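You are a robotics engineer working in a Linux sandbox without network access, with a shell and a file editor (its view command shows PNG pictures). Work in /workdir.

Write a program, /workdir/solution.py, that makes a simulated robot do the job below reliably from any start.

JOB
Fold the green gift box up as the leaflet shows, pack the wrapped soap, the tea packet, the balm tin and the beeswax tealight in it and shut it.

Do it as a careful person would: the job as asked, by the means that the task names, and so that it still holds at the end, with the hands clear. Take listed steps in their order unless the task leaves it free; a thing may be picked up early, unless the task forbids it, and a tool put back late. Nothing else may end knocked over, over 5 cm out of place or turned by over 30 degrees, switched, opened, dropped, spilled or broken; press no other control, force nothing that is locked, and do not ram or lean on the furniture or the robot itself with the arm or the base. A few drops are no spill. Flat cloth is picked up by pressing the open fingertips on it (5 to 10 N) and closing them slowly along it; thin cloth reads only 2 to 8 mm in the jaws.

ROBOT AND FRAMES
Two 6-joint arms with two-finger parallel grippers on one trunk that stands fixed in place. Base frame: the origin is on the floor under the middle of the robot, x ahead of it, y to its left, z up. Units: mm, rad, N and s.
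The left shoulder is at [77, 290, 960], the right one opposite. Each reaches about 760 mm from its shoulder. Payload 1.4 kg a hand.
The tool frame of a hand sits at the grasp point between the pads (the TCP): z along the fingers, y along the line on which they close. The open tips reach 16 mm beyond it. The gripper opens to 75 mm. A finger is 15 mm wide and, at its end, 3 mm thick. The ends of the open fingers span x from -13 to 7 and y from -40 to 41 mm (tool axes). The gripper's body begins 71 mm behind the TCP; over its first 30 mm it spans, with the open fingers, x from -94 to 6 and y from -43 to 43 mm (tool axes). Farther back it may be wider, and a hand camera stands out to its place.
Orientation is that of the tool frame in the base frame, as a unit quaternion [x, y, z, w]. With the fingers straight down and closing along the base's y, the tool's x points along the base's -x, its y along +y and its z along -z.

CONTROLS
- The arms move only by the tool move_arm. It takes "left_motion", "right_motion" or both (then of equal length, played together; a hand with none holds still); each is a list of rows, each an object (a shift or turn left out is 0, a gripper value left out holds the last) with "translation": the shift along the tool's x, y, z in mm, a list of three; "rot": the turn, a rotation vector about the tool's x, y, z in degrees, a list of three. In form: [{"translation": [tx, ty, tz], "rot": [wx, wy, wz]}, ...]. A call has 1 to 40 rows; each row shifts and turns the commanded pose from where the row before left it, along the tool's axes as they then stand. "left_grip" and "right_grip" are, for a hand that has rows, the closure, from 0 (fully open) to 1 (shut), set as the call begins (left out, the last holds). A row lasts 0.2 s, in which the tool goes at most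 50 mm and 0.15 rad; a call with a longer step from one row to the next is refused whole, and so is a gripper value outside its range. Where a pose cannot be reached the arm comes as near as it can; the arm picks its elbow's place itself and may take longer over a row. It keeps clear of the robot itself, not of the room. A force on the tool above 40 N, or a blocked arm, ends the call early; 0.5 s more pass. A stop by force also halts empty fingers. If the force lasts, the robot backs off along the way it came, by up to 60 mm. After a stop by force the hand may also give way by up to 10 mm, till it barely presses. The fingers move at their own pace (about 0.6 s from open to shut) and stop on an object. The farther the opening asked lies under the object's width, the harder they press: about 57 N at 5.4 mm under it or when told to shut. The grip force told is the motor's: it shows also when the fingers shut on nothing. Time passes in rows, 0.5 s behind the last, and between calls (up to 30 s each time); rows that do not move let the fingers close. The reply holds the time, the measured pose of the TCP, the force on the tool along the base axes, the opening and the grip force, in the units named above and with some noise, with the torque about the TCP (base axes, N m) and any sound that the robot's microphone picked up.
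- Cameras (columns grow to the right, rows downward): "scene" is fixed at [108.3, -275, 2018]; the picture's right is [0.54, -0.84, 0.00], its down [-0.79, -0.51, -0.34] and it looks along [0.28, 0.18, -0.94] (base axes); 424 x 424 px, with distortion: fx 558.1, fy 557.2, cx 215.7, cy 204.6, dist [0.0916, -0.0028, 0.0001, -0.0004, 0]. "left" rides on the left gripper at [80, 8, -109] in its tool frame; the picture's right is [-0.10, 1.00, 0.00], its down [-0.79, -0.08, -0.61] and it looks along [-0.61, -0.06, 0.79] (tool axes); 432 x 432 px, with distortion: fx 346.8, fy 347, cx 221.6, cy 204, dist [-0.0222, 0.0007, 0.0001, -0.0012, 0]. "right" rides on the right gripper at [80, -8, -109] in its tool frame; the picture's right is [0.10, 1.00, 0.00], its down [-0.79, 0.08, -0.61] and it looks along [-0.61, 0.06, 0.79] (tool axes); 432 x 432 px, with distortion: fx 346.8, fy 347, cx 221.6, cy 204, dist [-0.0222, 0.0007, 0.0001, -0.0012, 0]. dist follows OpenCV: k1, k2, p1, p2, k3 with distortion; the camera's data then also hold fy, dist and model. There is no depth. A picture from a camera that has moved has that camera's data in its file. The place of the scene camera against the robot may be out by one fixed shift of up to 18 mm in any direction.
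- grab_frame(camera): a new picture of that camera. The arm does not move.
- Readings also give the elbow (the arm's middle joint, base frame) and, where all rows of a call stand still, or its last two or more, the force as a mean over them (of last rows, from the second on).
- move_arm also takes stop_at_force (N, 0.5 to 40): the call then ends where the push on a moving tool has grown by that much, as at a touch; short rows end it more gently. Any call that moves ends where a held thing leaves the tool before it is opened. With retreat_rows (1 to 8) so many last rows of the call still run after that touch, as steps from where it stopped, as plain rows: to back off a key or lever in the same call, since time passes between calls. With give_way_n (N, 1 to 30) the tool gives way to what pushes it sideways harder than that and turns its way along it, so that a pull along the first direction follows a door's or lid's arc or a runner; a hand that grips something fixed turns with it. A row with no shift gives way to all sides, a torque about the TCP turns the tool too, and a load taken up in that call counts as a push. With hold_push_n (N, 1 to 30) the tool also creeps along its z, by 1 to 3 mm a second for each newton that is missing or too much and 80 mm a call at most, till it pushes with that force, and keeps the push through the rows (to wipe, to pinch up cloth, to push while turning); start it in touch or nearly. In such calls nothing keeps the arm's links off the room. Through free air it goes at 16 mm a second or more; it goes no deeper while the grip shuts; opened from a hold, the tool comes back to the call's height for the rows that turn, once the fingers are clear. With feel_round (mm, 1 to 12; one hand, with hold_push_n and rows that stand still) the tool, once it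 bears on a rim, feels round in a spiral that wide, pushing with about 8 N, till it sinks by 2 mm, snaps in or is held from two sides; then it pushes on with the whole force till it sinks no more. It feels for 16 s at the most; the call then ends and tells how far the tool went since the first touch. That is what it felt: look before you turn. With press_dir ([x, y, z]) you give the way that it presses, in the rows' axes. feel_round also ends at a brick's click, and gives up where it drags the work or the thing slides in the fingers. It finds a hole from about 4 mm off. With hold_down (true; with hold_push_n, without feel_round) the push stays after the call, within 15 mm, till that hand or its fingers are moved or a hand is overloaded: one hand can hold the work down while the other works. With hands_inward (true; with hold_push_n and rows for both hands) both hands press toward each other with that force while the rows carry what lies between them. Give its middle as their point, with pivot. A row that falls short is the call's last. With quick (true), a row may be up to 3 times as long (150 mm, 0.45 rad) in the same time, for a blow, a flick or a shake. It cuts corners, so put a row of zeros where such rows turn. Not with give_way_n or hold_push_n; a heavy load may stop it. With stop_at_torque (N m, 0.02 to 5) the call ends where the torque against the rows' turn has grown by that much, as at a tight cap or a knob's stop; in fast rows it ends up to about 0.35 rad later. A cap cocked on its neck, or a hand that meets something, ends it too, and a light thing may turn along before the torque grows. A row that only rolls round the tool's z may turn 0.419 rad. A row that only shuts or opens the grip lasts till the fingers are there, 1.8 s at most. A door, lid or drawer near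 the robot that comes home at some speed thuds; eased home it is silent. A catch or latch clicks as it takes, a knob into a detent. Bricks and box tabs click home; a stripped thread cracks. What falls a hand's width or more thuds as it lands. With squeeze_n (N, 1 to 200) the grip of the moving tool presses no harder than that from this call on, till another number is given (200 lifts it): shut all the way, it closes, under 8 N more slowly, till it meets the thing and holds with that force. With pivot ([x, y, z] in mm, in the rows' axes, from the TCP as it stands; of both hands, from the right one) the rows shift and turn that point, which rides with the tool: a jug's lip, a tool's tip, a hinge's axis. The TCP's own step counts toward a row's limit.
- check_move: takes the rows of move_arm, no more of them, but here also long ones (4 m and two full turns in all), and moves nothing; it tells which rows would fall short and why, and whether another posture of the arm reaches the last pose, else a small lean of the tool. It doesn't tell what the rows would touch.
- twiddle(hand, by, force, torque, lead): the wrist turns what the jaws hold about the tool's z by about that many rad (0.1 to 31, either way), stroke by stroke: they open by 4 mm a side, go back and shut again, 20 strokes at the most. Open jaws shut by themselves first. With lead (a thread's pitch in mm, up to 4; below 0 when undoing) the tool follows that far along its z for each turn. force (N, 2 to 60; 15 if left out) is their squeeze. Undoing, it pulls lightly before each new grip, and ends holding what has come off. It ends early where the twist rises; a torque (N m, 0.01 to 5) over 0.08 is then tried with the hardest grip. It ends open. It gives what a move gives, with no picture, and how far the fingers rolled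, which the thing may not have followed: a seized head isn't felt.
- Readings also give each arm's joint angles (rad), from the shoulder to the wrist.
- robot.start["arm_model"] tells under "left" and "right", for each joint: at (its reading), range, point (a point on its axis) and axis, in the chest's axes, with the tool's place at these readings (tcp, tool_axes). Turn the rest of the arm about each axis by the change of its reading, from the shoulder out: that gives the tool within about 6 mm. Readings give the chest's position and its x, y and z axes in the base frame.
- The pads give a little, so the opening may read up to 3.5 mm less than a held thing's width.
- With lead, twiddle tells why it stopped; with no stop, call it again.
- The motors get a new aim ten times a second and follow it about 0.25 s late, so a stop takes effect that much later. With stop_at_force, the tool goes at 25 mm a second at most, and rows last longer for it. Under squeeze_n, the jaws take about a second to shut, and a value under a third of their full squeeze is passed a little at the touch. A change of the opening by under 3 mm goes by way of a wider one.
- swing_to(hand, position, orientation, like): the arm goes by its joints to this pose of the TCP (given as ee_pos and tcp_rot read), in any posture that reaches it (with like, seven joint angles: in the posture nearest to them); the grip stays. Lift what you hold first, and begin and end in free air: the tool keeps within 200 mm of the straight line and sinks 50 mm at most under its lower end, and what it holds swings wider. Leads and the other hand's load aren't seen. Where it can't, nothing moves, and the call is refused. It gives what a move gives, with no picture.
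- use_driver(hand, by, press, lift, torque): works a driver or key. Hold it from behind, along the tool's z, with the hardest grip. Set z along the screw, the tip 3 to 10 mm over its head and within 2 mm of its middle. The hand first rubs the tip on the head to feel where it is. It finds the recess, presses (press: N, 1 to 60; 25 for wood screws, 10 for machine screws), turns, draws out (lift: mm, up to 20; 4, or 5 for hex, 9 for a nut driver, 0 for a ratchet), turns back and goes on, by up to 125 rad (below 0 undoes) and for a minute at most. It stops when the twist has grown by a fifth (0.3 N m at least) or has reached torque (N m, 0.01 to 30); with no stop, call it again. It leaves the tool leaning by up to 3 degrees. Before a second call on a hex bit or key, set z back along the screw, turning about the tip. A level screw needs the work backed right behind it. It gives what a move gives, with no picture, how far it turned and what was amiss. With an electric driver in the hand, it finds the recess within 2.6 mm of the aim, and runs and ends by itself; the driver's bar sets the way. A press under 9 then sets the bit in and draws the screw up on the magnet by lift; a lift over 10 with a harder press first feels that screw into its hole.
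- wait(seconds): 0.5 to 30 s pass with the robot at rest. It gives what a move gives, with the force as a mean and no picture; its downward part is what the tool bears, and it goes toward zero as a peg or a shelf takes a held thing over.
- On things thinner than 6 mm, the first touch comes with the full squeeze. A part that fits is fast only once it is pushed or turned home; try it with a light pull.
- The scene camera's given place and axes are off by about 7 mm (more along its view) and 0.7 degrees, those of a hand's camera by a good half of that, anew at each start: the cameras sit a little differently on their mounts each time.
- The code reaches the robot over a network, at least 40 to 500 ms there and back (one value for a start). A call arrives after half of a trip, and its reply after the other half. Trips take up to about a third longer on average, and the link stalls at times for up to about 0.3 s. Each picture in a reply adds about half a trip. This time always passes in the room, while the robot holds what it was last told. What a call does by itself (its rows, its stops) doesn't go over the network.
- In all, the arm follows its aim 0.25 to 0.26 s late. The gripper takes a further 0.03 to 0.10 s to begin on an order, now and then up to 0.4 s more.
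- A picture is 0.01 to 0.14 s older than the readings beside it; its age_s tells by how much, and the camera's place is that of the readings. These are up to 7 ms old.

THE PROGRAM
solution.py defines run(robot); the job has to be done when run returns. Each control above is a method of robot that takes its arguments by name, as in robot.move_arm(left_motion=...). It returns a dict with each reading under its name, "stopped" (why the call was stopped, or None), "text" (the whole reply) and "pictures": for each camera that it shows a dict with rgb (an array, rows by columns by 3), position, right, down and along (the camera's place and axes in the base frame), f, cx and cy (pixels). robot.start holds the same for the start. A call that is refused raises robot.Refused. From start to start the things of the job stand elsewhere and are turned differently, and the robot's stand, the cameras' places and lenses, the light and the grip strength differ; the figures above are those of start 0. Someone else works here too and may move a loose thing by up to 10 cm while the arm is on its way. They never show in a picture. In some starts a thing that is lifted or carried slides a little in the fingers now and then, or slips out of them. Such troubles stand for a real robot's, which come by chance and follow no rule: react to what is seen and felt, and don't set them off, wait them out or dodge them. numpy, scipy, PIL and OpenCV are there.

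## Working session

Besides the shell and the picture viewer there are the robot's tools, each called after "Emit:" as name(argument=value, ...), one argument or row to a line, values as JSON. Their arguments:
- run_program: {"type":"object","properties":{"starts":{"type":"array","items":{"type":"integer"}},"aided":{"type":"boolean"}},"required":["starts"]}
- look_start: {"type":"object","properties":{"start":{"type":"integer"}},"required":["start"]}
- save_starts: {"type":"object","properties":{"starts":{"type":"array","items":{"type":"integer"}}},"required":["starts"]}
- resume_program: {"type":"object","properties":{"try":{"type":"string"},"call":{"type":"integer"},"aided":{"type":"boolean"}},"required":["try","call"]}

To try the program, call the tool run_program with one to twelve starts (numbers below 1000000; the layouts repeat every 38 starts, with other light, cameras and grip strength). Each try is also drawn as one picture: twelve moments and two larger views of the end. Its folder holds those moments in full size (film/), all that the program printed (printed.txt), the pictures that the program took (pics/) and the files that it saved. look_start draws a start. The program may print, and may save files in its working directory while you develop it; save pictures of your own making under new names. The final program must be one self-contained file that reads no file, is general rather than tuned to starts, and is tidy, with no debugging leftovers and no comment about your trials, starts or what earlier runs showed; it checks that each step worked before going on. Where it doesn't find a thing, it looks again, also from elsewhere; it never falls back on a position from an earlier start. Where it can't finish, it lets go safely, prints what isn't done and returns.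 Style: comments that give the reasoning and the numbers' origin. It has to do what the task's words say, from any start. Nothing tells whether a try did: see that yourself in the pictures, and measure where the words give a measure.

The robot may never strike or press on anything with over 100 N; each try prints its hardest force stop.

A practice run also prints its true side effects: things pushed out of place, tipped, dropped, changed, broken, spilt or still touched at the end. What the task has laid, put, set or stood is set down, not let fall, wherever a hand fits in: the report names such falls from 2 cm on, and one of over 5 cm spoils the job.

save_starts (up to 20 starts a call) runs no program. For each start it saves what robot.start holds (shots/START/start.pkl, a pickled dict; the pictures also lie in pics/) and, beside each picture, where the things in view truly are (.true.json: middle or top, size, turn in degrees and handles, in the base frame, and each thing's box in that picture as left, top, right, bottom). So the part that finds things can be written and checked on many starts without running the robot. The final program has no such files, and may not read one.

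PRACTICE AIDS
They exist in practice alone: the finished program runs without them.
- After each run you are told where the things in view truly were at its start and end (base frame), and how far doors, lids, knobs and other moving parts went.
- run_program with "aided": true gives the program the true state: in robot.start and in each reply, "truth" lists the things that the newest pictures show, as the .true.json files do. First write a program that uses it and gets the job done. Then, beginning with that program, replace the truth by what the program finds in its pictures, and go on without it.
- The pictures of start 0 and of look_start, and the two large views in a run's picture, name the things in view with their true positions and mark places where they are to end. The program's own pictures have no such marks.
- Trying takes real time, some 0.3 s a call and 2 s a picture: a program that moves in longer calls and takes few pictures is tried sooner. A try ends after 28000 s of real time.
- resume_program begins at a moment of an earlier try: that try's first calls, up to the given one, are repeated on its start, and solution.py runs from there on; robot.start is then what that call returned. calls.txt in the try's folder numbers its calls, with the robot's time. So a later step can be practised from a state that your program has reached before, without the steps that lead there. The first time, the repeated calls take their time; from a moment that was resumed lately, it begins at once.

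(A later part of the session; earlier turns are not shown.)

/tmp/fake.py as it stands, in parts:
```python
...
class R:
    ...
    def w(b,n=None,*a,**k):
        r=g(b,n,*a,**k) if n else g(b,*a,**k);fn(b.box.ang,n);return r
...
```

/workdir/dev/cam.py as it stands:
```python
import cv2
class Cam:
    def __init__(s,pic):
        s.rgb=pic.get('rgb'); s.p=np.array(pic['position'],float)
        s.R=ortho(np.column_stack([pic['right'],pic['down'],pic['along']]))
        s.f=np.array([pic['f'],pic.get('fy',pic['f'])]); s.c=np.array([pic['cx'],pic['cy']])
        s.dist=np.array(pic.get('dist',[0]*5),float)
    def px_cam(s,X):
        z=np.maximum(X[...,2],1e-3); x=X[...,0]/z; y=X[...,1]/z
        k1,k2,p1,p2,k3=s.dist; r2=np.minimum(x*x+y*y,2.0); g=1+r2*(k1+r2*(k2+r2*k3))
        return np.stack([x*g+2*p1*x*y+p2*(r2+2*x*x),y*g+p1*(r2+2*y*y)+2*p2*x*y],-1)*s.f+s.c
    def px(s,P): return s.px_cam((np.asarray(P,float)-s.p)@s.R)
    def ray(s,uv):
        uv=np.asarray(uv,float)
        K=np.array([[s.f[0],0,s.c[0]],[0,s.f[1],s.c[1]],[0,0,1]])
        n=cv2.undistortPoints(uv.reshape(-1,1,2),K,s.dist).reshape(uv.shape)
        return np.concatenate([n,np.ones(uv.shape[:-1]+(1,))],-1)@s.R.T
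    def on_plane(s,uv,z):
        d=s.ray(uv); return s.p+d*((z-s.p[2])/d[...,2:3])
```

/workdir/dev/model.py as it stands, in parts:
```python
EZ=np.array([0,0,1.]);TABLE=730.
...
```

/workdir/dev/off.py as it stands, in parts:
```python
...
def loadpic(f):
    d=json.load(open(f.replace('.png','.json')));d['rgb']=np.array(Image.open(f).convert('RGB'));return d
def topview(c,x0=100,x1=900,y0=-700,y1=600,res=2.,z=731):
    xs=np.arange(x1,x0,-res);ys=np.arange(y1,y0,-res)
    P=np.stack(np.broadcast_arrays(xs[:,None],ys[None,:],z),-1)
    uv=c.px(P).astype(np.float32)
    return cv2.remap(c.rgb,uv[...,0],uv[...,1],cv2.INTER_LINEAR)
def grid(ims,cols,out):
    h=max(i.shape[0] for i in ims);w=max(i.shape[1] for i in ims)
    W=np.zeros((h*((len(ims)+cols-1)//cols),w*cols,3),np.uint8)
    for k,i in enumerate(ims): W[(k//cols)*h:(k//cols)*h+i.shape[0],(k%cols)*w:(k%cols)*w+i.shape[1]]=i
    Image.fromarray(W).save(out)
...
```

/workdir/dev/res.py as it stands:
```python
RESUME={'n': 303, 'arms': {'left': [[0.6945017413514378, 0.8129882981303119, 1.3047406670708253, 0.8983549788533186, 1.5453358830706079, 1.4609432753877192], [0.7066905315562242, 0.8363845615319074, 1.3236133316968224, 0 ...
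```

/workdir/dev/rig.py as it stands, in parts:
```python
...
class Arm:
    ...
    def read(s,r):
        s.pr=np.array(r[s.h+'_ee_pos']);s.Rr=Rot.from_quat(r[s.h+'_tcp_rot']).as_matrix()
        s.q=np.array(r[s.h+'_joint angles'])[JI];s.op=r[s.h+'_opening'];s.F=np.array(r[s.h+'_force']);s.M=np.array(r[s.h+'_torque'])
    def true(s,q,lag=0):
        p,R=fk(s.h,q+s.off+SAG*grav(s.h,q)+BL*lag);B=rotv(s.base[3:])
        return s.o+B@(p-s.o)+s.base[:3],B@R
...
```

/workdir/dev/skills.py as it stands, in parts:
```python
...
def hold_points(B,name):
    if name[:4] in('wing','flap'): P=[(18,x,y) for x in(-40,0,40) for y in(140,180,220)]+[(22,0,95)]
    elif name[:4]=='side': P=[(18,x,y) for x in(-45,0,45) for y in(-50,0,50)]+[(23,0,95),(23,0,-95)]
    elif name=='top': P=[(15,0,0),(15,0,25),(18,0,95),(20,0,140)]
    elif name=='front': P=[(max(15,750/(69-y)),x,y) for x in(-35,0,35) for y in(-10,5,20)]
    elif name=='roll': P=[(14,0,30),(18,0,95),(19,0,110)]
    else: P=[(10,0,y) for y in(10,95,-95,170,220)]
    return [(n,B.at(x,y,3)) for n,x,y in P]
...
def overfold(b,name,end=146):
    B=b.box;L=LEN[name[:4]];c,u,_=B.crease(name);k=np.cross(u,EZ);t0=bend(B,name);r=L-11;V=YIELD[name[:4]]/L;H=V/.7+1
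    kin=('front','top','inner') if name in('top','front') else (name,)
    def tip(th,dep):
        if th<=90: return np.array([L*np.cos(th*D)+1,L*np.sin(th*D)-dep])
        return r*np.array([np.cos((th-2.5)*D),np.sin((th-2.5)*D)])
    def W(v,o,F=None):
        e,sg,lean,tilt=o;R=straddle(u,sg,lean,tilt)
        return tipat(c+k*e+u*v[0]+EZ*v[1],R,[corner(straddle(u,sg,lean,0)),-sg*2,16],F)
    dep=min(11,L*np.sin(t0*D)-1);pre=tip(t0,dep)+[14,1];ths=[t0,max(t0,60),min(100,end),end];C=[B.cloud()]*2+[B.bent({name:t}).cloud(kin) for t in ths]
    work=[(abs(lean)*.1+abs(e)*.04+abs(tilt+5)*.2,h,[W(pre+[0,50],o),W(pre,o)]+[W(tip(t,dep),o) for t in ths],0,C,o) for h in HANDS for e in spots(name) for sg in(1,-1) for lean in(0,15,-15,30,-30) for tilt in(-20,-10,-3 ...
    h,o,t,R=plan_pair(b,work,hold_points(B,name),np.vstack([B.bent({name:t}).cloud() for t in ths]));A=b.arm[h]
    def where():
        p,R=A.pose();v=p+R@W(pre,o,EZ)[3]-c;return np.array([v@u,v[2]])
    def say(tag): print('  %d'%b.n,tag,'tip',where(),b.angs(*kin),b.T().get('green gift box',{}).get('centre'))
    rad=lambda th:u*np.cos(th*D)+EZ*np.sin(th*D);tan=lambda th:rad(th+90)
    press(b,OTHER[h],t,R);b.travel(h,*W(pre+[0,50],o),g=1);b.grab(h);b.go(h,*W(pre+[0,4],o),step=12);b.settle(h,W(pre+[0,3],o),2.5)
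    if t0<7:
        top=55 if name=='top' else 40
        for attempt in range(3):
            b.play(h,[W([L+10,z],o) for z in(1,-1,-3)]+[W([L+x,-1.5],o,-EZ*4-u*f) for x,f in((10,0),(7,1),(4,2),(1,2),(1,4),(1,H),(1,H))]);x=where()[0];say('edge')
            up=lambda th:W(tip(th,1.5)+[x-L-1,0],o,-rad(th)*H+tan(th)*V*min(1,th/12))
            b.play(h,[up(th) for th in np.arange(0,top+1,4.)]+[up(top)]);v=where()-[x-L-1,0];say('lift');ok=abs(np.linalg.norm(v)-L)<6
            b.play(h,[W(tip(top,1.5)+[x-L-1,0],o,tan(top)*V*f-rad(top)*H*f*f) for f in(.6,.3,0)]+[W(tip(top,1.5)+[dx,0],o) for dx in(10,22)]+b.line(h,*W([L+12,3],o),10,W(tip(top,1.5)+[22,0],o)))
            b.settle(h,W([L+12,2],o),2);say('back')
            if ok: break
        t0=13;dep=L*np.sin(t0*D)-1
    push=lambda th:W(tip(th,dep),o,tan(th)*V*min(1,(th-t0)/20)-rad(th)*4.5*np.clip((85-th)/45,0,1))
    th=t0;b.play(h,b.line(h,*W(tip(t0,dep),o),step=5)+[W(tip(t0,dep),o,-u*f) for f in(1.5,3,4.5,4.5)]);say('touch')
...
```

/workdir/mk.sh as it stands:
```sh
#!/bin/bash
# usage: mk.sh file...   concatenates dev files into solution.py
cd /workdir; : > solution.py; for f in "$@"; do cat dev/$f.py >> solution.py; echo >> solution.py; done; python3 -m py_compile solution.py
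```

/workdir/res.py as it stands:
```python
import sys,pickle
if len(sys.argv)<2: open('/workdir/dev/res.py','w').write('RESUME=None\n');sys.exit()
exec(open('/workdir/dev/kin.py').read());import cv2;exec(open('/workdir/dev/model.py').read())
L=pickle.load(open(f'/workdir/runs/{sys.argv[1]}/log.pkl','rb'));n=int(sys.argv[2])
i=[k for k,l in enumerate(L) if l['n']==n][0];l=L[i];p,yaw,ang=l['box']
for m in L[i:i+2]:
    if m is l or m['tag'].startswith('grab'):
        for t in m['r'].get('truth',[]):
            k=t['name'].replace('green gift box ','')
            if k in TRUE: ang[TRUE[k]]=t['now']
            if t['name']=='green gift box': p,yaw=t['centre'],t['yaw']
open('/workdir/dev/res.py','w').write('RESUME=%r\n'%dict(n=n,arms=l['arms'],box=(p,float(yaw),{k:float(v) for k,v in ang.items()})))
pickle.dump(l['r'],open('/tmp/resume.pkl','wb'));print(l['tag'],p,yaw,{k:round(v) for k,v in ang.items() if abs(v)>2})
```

```bash
cd /workdir; cat dev/off.py; cat dev/fit0.py; python3 - <<'E'
import json,glob
for s in range(38):
    T={}
    for f in glob.glob(f'shots/{s}/pics/*.true.json'):
        d=json.load(open(f))
        for t in (d if isinstance(d,list) else d['things']): T[t['name']]=t
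    if s==0: print(T.get('box leaflet'))
    g=lambda n:(T[n].get('centre'),T[n].get('yaw')) if n in T else None
    f=lambda n:'%4.0f %4.0f %4.0f'%(*T[n]['centre'][:2],T[n]['yaw']) if n in T else '   -    -    -'
    print('%2d'%s,'box',f('green gift box'),'| leaf',f('box leaflet'),'|',' | '.join(f(n)[:9] for n in('wrapped soap','tea packet','balm tin','beeswax tealight')))
E
```

```text
import sys,json,glob,pickle,os
from PIL import Image
exec(open('/workdir/dev/kin.py').read());exec(open('/workdir/dev/cam.py').read())
np.set_printoptions(precision=2,suppress=True,linewidth=200)
def loadpic(f):
    d=json.load(open(f.replace('.png','.json')));d['rgb']=np.array(Image.open(f).convert('RGB'));return d
def topview(c,x0=100,x1=900,y0=-700,y1=600,res=2.,z=731):
    xs=np.arange(x1,x0,-res);ys=np.arange(y1,y0,-res)
    P=np.stack(np.broadcast_arrays(xs[:,None],ys[None,:],z),-1)
    uv=c.px(P).astype(np.float32)
    return cv2.remap(c.rgb,uv[...,0],uv[...,1],cv2.INTER_LINEAR)
def grid(ims,cols,out):
    h=max(i.shape[0] for i in ims);w=max(i.shape[1] for i in ims)
    W=np.zeros((h*((len(ims)+cols-1)//cols),w*cols,3),np.uint8)
    for k,i in enumerate(ims): W[(k//cols)*h:(k//cols)*h+i.shape[0],(k%cols)*w:(k%cols)*w+i.shape[1]]=i
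    Image.fromarray(W).save(out)
def boxview(c,ctr,yaw,res=0.5,z=733,x=(-150,150),y=(-190,300)):
    ys=np.arange(y[0],y[1],res);xs=np.arange(x[0],x[1],res)
    P=np.stack(np.broadcast_arrays(xs[:,None],ys[None,:],0.),-1)@Rz(yaw).T+[ctr[0],ctr[1],z]
    uv=c.px(P).astype(np.float32)
    return cv2.remap(c.rgb,uv[...,0],uv[...,1],cv2.INTER_CUBIC)
def drawgrid(im,res=0.5,x=(-150,150),y=(-190,300),step=50):
    im=im.copy()
    for v in range(-300,301,step):
        a=int((v-x[0])/res);b=int((v-y[0])/res)
        if 0<=a<im.shape[0]: im[a,::4]=255;cv2.putText(im,str(v),(0,a),0,0.4,(255,255,0))
        if 0<=b<im.shape[1]: im[::4,b]=255;cv2.putText(im,str(v),(b,10),0,0.4,(255,255,0))
    return im
def boxtruth(i):
    T={}
    for f in glob.glob(f'/workdir/shots/{i}/pics/*.true.json'):
        for t in json.load(open(f))['things']: T[t['name']]=t
    c=np.array(T['green gift box']['centre']);yaw=T['green gift box']['yaw']*D
    for n in('green gift box lid flap',):
        if n in T: d=np.array(T[n]['handles'][0])-c;yaw=np.arctan2(-d[0],d[1])
    return c,yaw
HALF=[(0,-173.3),(30.5,-173.3),(32,-176),(64,-176),(65.5,-173.3),(82.5,-173.3),(84.7,-126),(91,-125.2),(124.5,-125.2),(134.5,-104.5),(134.5,-67),(136,-66),(136,66),(134.5,67),(134.5,102.5),(125,122),(91,122),(92,128),(107,140),(118,157),(124,169.5),(124,224),(84.5,238.5),(84,246),(77.5,248),(67,287.5),(0,287.5)]
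def outline_pts(half,step=4):
    poly=np.array(half+[(-x,y) for x,y in half[-2:0:-1]],float)
    P=[];N=[]
    for a,b in zip(poly,np.roll(poly,-1,0)):
        L=np.linalg.norm(b-a)
        if L<8: continue
        t=(b-a)/L;n=int(L//step)
        for k in range(n):
            P.append(a+(b-a)*(k+.5)/n);N.append([t[1],-t[0]])
    for s in (1,-1):
        pass
    return np.c_[P,np.zeros(len(P))],np.c_[N,np.zeros(len(P))]
def greenness(rgb):
    f=rgb.astype(np.float32)
    return (f[...,1]-f[...,0])/(f[...,1]+f[...,0]+20)
def samp(im,uv):
    uv=uv.astype(np.float32)
    return cv2.remap(im,uv[...,0],uv[...,1],cv2.INTER_LINEAR,borderMode=cv2.BORDER_REPLICATE)
def fit_flat(c,Rb,pb,P,N,ranges=(40,30,20,12,8,5,4,3,3),dbg=None):
    """adjust box pose (Rb,pb) in the camera's nominal frame"""
    g=greenness(c.rgb);H,W=g.shape
    v=c.rgb.max(-1).astype(np.float32);sat=c.rgb.max(-1).astype(int)-c.rgb.min(-1)
    fing=cv2.dilate(cv2.morphologyEx(((sat<22)&(v<130)&(g<0.08)).astype(np.uint8),cv2.MORPH_OPEN,np.ones((7,7))),np.ones((5,5))).astype(np.float32)
    x=np.zeros(6)
    def X(x,P): return (P@Rb.T+pb-c.p)@rotv(x[3:]).T+c.p+x[:3]
    for rg in ranges:
        uv=c.px(X(x,P));n=c.px(X(x,P+N))-uv
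        t=c.px(X(x,P+np.cross(N,[0,0,1])))-uv;t/=np.linalg.norm(t,axis=1)[:,None]
        m=np.c_[t[:,1],-t[:,0]];m*=np.sign((m*n).sum(1))[:,None]
        s=np.arange(-rg-2,rg+2.1,0.5)
        S=uv[:,None]+m[:,None]*s[None,:,None]
        G=samp(g,S);dG=G[:,:-6]-G[:,6:];ss=s[3:-3]
        dG=dG*(G[:,:-6]>0.08)*(G[:,6:]<0.06)*(samp(fing,S)[:,6:]<0.1)
        dG*=((S>1)&(S<[W-2,H-2])).all(-1)[:,6:]&((S>1)&(S<[W-2,H-2])).all(-1)[:,:-6]
        k=(dG*np.exp(-0.5*(ss/rg)**2)).argmax(1);ar=np.arange(len(k));ok=dG[ar,k]>0.12
        w=np.maximum(dG-0.5*dG[ar,k][:,None],0)*(np.abs(ss[None]-ss[k][:,None])<2.1);off=(w*ss).sum(1)/(w.sum(1)+1e-9)
        tgt=uv+m*off[:,None]
        for it in range(4):
            f=lambda x:((c.px(X(x,P[ok]))-tgt[ok])*m[ok]).sum(1)
            r=f(x);eps=np.array([.1,.1,.1,1e-3,1e-3,1e-3]);J=np.column_stack([(f(x+np.eye(6)[i]*eps[i])-r)/eps[i] for i in range(6)])
            sg=max(0.6,rg/4);w=1/(1+(r/sg)**2)/sg**2/4
            Pi=np.diag(1/np.array([15,15,15,.06,.06,.06])**2)
            A=J.T@(J*w[:,None])+Pi;x-=np.linalg.solve(A,J.T@(w*r)+Pi@x)
    r=f(x);Rd=rotv(x[3:])
    # true camera pose if the box is where it was said to be
    c2=Cam.__new__(Cam);c2.__dict__.update(c.__dict__);c2.R=Rd.T@c.R;c2.p=c.p-Rd.T@x[:3]
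    c2.obs=(P[ok][np.abs(r)<1.5]@Rb.T+pb,tgt[ok][np.abs(r)<1.5],m[ok][np.abs(r)<1.5])
    return c2,int((np.abs(r)<1.2).sum()),int(ok.sum()),np.linalg.inv(A)
None
 0 box  480 -285    0 | leaf    -    -    - |  619  116 |  498  197 |  387  161 |  537   82
 1 box  502 -274    8 | leaf    -    -    - |  524  108 |  604  319 |  389  166 |  610   92
 2 box  429 -217   -3 | leaf    -    -    - |  378  251 |  524  181 |  382  125 |  482  306
 3 box  334 -242    2 | leaf    -    -    - |  422   89 |  264  150 |  375  215 |  328   67
 4 box  420 -109  -10 | leaf    -    -    - |  526  245 |  341  269 |  379  371 |  451  264
 5 box  380  -82   14 | leaf    -    -    - |  516  149 |  337  274 |  456  257 |  366  406
 6 box  529 -220   33 | leaf    -    -    - |  527  246 |  450  125 |  652  145 |  619  287
 7 box  515 -223   29 | leaf    -    -    - |  446  348 |  561   81 |  425  141 |  519  248
 8 box  442 -123   18 | leaf    -    -    - |  485  229 |  409  248 |  322  273 |  539  147
 9 box  427 -107   19 | leaf    -    -    - |  451  413 |  372  429 |  403  279 |  508  299
10 box  470 -253   -3 | leaf    -    -    - |  519  236 |  334  299 |  383  144 |  364   62
11 box  459 -260  163 | leaf    -    -    - |  594   -7 |  495  124 |  410   72 |  359   -2
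12 box  425 -170    1 | leaf    -    -    - |  308  174 |  390  345 |  602  174 |  405  193
13 box  372 -176    9 | leaf    -    -    - |  520   62 |  337  174 |  350  286 |  544  157
14 box  412 -141   -2 | leaf    -    -    - |  252  290 |  275  384 |  401  272 |  267  197
15 box  413 -266   -6 | leaf    -    -    - |  564  200 |  467  210 |  425   87 |  360  185
16 box  467 -330   -4 | leaf    -    -    - |  488  204 |  392  214 |  546   13 |  354    0
17 box  438 -136   10 | leaf    -    -    - |  459  225 |  575  287 |  363  276 |  458  306
18 box  398 -283   -7 | leaf    -    -    - |  296   25 |  395  101 |  393  307 |  514   33
19 box  396 -121    9 | leaf    -    -    - |  287  224 |  340  333 |  415  407 |  462  180
20 box  472 -227  -11 | leaf    -    -    - |  449  254 |  447  146 |  403   63 |  584  149
21 box  413 -226    1 | leaf    -    -    - |  337  206 |  416  133 |  355  332 |  313  120
22 box  457 -177  179 | leaf    -    -    - |  564   52 |  625  171 |  424   64 |  515  132
23 box  416 -222   -6 | leaf    -    -    - |  549  120 |  535  231 |  449  179 |  371  233
24 box  518 -349   21 | leaf    -    -    - |  505   42 |  566  241 |  651  104 |  360   -8
25 box  547 -211   28 | leaf    -    -    - |  462  228 |  555  109 |  575  200 |  667   -5
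26 box  350 -197  -18 | leaf    -    -    - |  488  132 |  355  195 |  256  101 |  274  218
27 box  407 -114   18 | leaf    -    -    - |  583  252 |  311  367 |  399  304 |  449  428
28 box  436 -265  -25 | leaf    -    -    - |  641   63 |  418  166 |  405   45 |  570  166
29 box  335 -174   36 | leaf    -    -    - |  346  189 |  444  120 |  292  284 |  461  259
30 box  461  -73  -14 | leaf    -    -    - |  544  277 |  379  274 |  352  152 |  454  390
31 box  440 -364   19 | leaf    -    -    - |  555   49 |  457   99 |  350   33 |  497  192
32 box  514 -241   31 | leaf    -    -    - |  436  190 |  690  183 |  530   82 |  427   96
33 box  468 -283 -151 | leaf    -    -    - |  476  -61 |  589  112 |  460   47 |  346  -89
34 box  499 -176  -11 | leaf    -    -    - |  517  362 |  440  282 |  603  174 |  531  262
35 box  448 -353   21 | leaf    -    -    - |  304  218 |  470    5 |  342   88 |  326    0
36 box  490 -208   -4 | leaf    -    -    - |  406  339 |  632  292 |  420  238 |  501  196
37 box  472 -288   -8 | leaf    -    -    - |  488  106 |  580  118 |  370   56 |  444  190
```

View /tmp/lay.png

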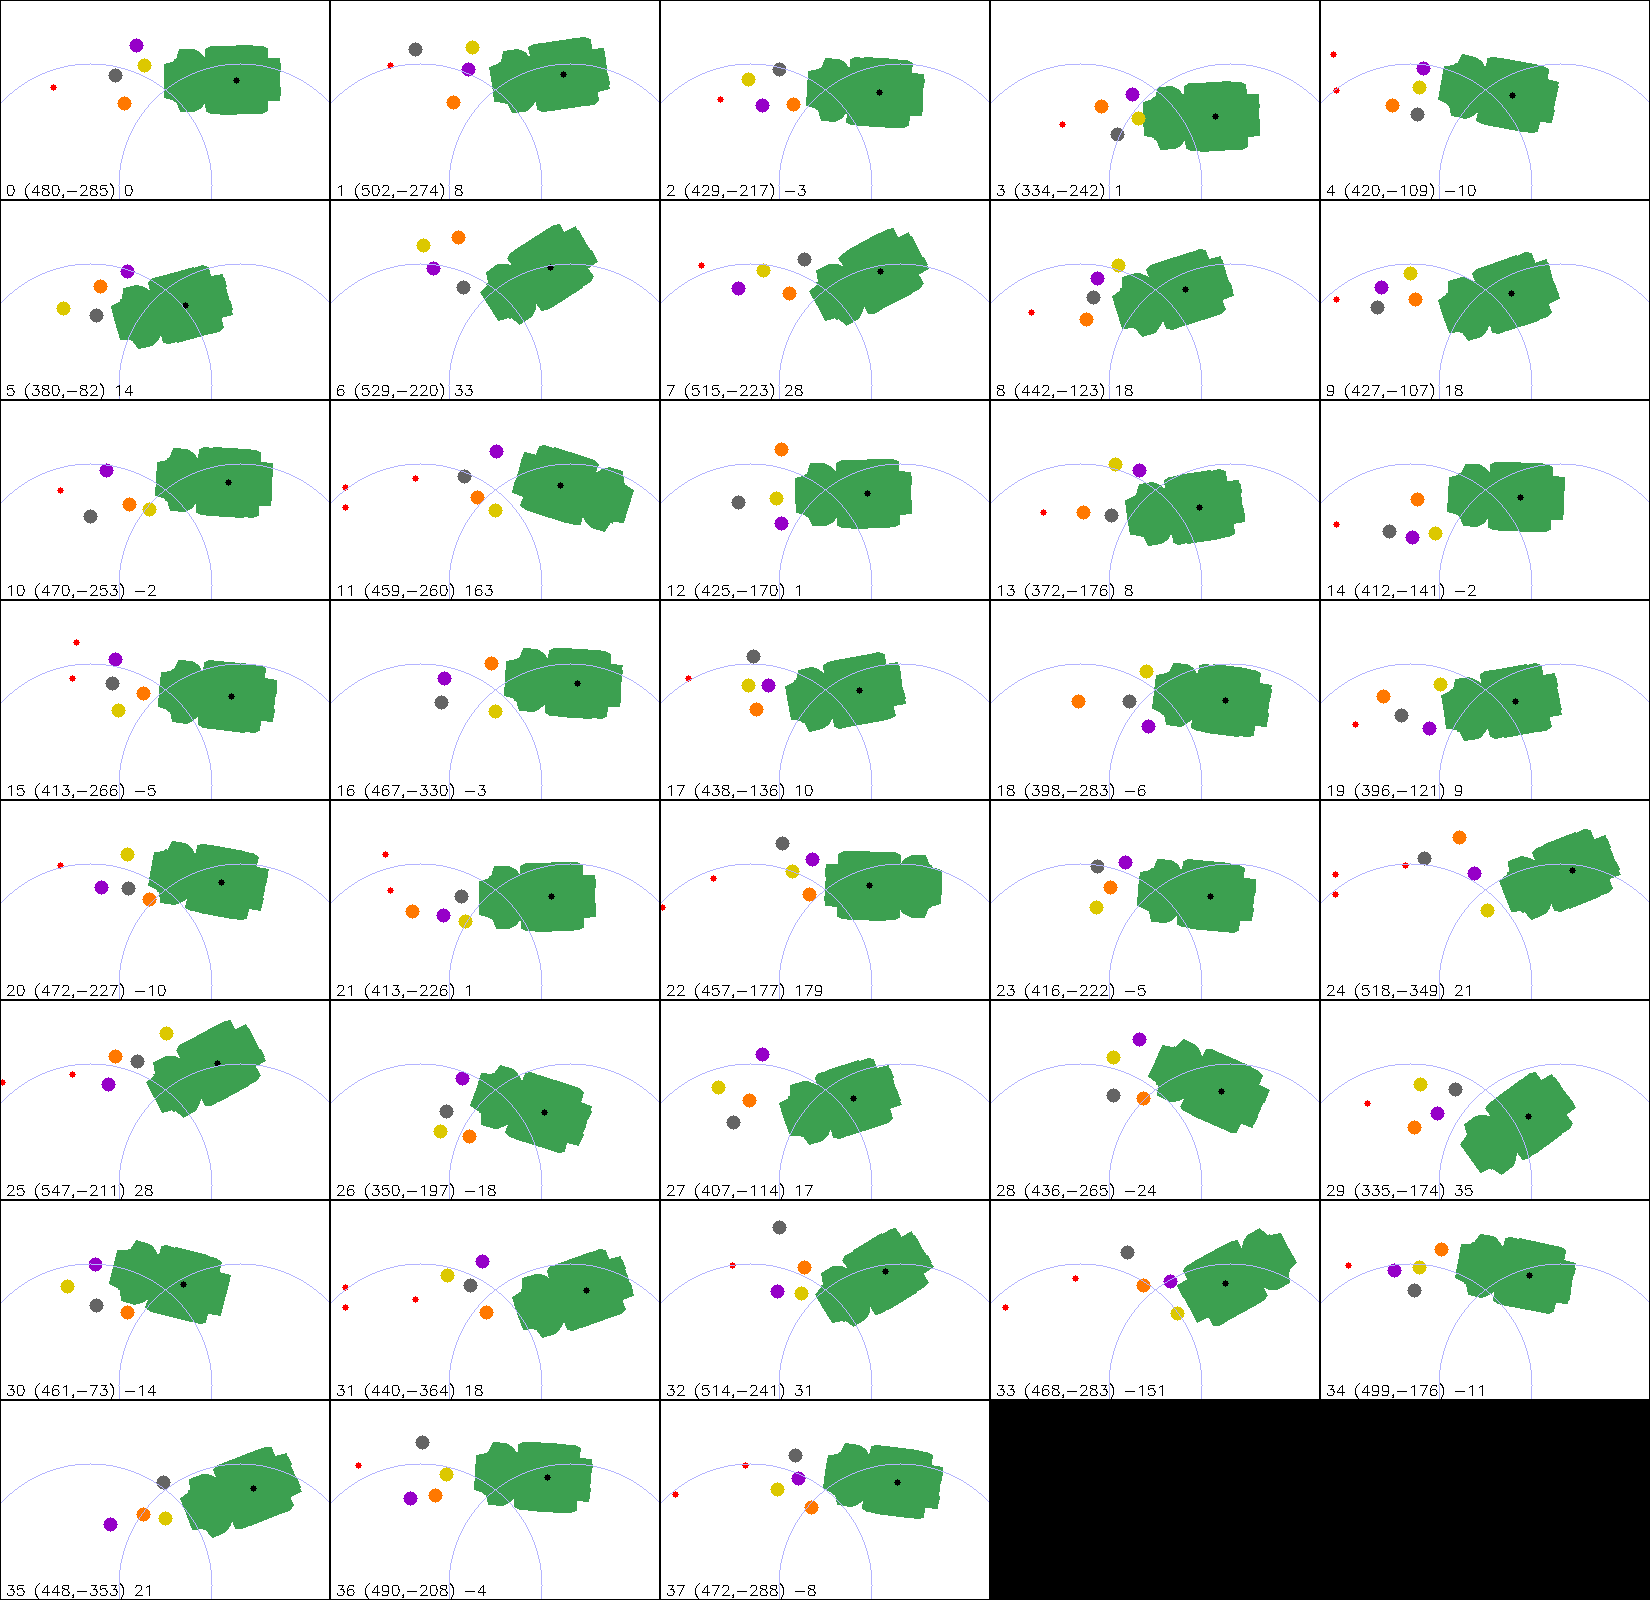

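```bash
cd /workdir; cat > /tmp/tv.py <<'E'
exec(open('/workdir/dev/off.py').read())
ims=[]
for s in map(int,sys.argv[1:]):
    c=Cam(loadpic(glob.glob(f'shots/{s}/pics/*scene.png')[0]));im=topview(c,100,850,-650,600,3.2).copy()
    for x in(200,300,400,500,600,700): im[int((850-x)/3.2),::5]=(0,255,255)
    for y in(-400,-200,0,200,400): im[::5,int((600-y)/3.2)]=(0,255,255)
    cv2.putText(im,str(s),(3,16),0,.6,(255,0,0),2);ims.append(im)
grid(ims,4,'/tmp/m.png')
E
python3 /tmp/tv.py 0 1 3 5 6 7 11 13 16 18 22 24 25 26 28 29 31 32 33 35
```

```text
(no output)
```

View /tmp/m.png

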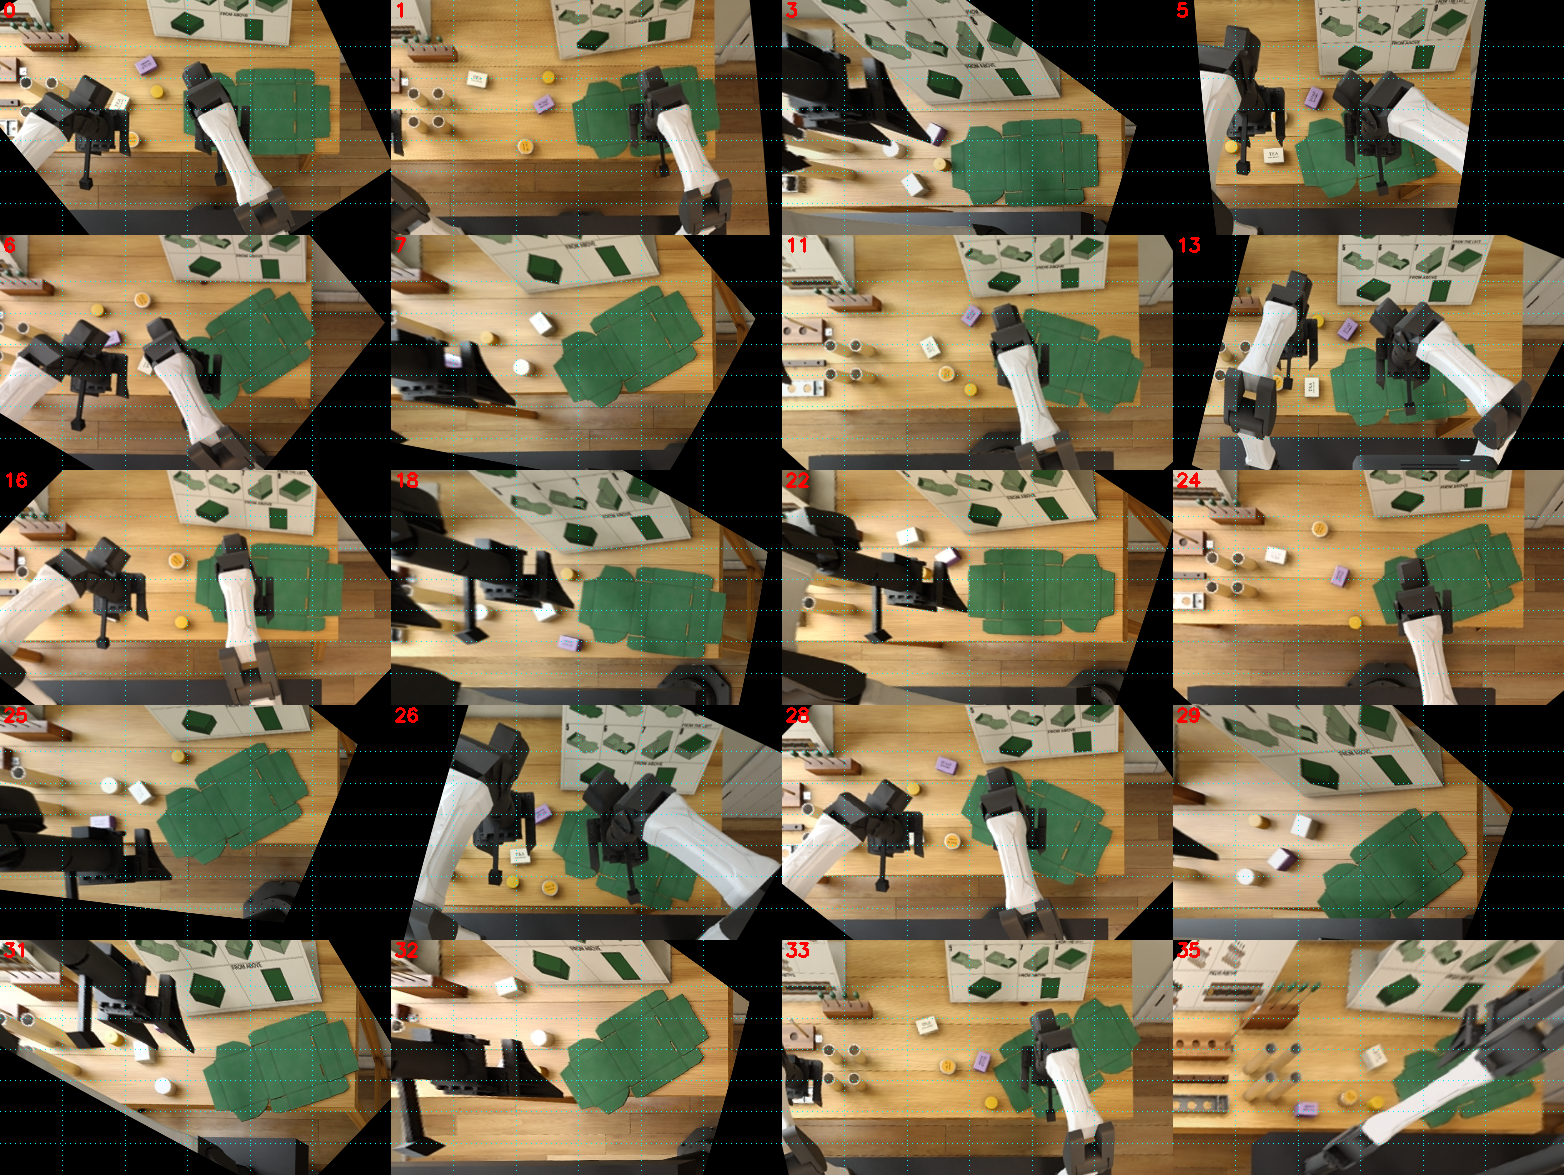

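```bash
cd /workdir; python3 - <<'E'
s=open('dev/skills.py').read()
s=s.replace("""    if name[:4] in('wing','flap'): P=[(18,x,y) for x in(-40,0,40) for y in(140,180,220)]+[(22,0,95)]""",
"""    if name[:4]=='wing': P=[(18,x*(1 if name[4]=='+' else -1),y) for x in(-70,-50) for y in(175,195,215)]
    elif name=='flap': P=[(18,0,y) for y in(130,145,160)]""")
s=s.replace("for tilt in(-20,-10,-3,6) for o","for tilt in((-20,-10,-3,6) if t0>7 else (-8,-3,4,10)) for o")
s=s.replace("""    rad=lambda th:u*np.cos(th*D)+EZ*np.sin(th*D);tan=lambda th:rad(th+90)
""","""    w=c+k*o[0]+u*L-t;u2=u+k*(w@k)/(w@u)
    rad=lambda th:u2*np.cos(th*D)+EZ*np.sin(th*D);tan=lambda th:rad(th+90)
""")
s=s.replace("-EZ*4-u*f)","-EZ*4-u2*f)").replace("H=V/.7+1","H=max(6.5,V/.7+1)")
open('dev/skills.py','w').write(s)
E
python3 res.py 034_start19 303; ./mk.sh kin cam cal0 res model rig skills f1; python3 /tmp/fake.py 19 | grep -v "^  [0-9]"
```

```text
move [404.0, -165.0, 732.0] 9.0 {'front': 89, 'top': 85, 'inner': 94, 'side+': 89, 'fear+': 90, 'bear+': 85, 'side-': 90, 'fear-': 90, 'bear-': 77}
pair left [26.1 18.9 23. ] (0, 1, -30, -3) [-70. 175.   3.] pitch 25
  hold 20 [-1.1 -0.2 -2.2]
pair left [-1.8 -2.8 -1.8] (0, -1, 0, -3) [ 70. 175.   3.] pitch 32
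  hold 19 [-1.1 -0.2 -2.2]
pair left [17.9 -4.1 -5.7] (0, 1, 0, -8) [  0. 130.   3.] pitch 25
  hold 18 [-1.1 -0.2 -2.2]
calls 51 cpu 21
```

Emit:
resume_program(
  try="034_start19",
  call=303,
  aided=true,
)

```text
start 19: the program ran to its end; ended at 690 s after 54 calls; force stops 0; side effects: none; picture: runs/036_start19/film.png
truly, at the start (base frame, mm): green gift box middle [396.0, -121.0, 731.0], turned 9.0 degrees; wrapped soap middle [287.0, 224.0, 739.0], turned -91.0 degrees; green gift box inside top [395.0, -120.0, 733.0], turned 9.0 degrees; tea packet middle [340.0, 333.0, 739.0], turned -2.0 degrees; balm tin middle [415.0, 407.0, 739.0], turned -110.0 degrees; beeswax tealight middle [462.0, 180.0, 738.0], turned -125.0 degrees; green gift box left back ear middle [272.0, -47.0, 731.0], turned to 0.0 degrees (shut 90.0, open 0.0); green gift box left lid wing middle [268.0, 46.0, 731.0], turned to 0.0 degrees (shut 90.0, open 0.0); green gift box lid flap middle [354.0, 142.0, 731.0], turned to 0.0 degrees (shut 90.0, open 0.0); green gift box back wall middle [381.0, -29.0, 731.0], turned to -0.0 degrees (shut 90.0, open 0.0); green gift box lid middle [367.0, 59.0, 731.0], turned to -0.0 degrees (shut 90.0, open 0.0); green gift box left side middle [286.0, -139.0, 731.0], turned to 0.0 degrees (shut 90.0, open 0.0); green gift box right lid wing middle [466.0, 77.0, 731.0], turned to 0.0 degrees (shut 90.0, open 0.0); green gift box left front ear middle [301.0, -232.0, 731.0], turned to -0.0 degrees (shut 90.0, open 0.0); green gift box right back ear middle [491.0, -12.0, 731.0], turned to 0.0 degrees (shut 90.0, open 0.0); mould tube middle [302.0, 520.0, 772.0], turned -90.0 degrees
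truly, at the end (base frame, mm): green gift box middle [365.0, -185.0, 732.0], turned 26.0 degrees; wrapped soap middle [287.0, 224.0, 739.0], turned -91.0 degrees; green gift box inside top [365.0, -183.0, 733.0], turned 26.0 degrees; tea packet middle [340.0, 333.0, 739.0], turned -2.0 degrees; balm tin middle [415.0, 407.0, 739.0], turned -110.0 degrees; beeswax tealight middle [462.0, 180.0, 738.0], turned -125.0 degrees; green gift box right lid wing middle [372.0, 25.0, 739.0], turned to 24.6 degrees (shut 90.0, open 0.0); green gift box lid middle [285.0, -21.0, 731.0], turned to 0.0 degrees (shut 90.0, open 0.0); green gift box lid flap middle [247.0, 54.0, 732.0], turned to 0.2 degrees (shut 90.0, open 0.0); green gift box right back ear middle [389.0, -97.0, 756.0], turned to 85.1 degrees (shut 90.0, open 0.0); green gift box back wall middle [324.0, -101.0, 732.0], turned to -0.0 degrees (shut 90.0, open 0.0); green gift box left lid wing middle [193.0, -63.0, 732.0], turned to 0.9 degrees (shut 90.0, open 0.0); box leaflet middle [639.0, 79.0, 863.0], turned -89.0 degrees; green gift box left back ear middle [280.0, -146.0, 756.0], turned to 76.8 degrees (shut 90.0, open 0.0); green gift box right side middle [443.0, -146.0, 756.0], turned to 88.9 degrees (shut 90.0, open 0.0); green gift box left side middle [288.0, -223.0, 756.0], turned to 90.3 degrees (shut 90.0, open 0.0)
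truly, parts that move: green gift box left back ear turns from 90 (shut) to 0 (open) degrees: 0 at the start, 0 to 76.9 on the way, 76.8 at the end; green gift box left lid wing turns from 90 (shut) to 0 (open) degrees: 0 at the start, 0 to 12.1 on the way, 0.9 at the end; green gift box lid flap turns from 90 (shut) to 0 (open) degrees: 0 at the start, 0 to 0.2 on the way, 0.2 at the end; green gift box back wall turns from 90 (shut) to 0 (open) degrees: -0 at the start, -0.4 to -0 on the way, -0 at the end; green gift box lid turns from 90 (shut) to 0 (open) degrees: -0 at the start, -0.1 to 0.3 on the way, 0 at the end; green gift box left side turns from 90 (shut) to 0 (open) degrees: 0 at the start, 0 to 90.3 on the way, 90.3 at the end; green gift box right lid wing turns from 90 (shut) to 0 (open) degrees: 0 at the start, 0 to 51.7 on the way, 24.6 at the end; green gift box left front ear turns from 90 (shut) to 0 (open) degrees: -0 at the start, -0 to -0 on the way, -0 at the end
304 box [ 404. -165.] 9.0 0 front 89 top 85 inner 94 side+ 89 fear+ 90 bear+ 85 side- 90 fear- 90 bear- 77
pair left [26.1 18.9 23. ] (0, 1, -30, -3) [-70. 175.   3.] pitch 25
  hold 20 [ 2.4  2.4 15.2]
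  315 edge tip [40.9  2.2] wing+ 0.3 [404.0, -165.0, 732.0]
  316 lift tip [36.1 23.2] wing+ 5.0 [404.0, -164.0, 739.0]
  320 back tip [56.2  2.9] wing+ 1.0 [403.0, -165.0, 732.0]
  321 touch tip [38.1  2.2] wing+ 1.0 [403.0, -165.0, 732.0]
  322 aim [33.2 18.5] tip [34.6 15.9] wing+ 5.2 [404.0, -163.0, 736.0]
  323 aim [18.7 29.6] tip [33.5 29. ] wing+ 5.9 [403.0, -163.0, 741.0]
  325 aim [-4.  30.7] tip [25.9 43.3] wing+ 9.6 [400.0, -164.0, 746.0]
  327 aim [-18.9  24.6] tip [19.1 52.9] wing+ 13.0 [390.0, -170.0, 750.0]
329 STOPPED stopped in row 2 (left hand): the arm was blocked (hand on something outside); the commanded pose is now the measured one
  329 aim [-28.2  12.9] tip [10.9 34. ] wing+ 51.7 [385.0, -173.0, 733.0]
332 box [ 390. -169.] 10.0 0 front 89 top 85 inner 94 side+ 89 fear+ 90 bear+ 85 wing+ 27 side- 90 fear- 90 bear- 77
pair left [19.6 15.9 15. ] (0, 1, -30, -10) [-70. 175.   3.] pitch 18
  hold 19 [-1.6 -0.1  3.1]
  342 touch tip [23.5  0.7] wing+ 26.2 [386.0, -173.0, 731.0]
  343 aim [33.2 16. ] tip [6.  0.8] wing+ 25.9 [381.0, -177.0, 731.0]
  344 aim [18.7 27.1] tip [-20.6  10.4] wing+ 25.8 [373.0, -181.0, 732.0]
  346 aim [-4.  30.7] tip [-22.6  23.9] wing+ 25.7 [367.0, -183.0, 732.0]
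  348 aim [-18.9  24.6] tip [-35.3  17.2] wing+ 25.5 [367.0, -184.0, 732.0]
  354 aim [-28.2  12.9] tip [-32.8   6.8] wing+ 24.6 [365.0, -185.0, 732.0]
357 box [ 365. -185.] 26.0 0 front 89 top 85 inner 94 side+ 89 fear+ 90 bear+ 85 wing+ 25 side- 90 fear- 90 bear- 77
TROUBLE failed
```

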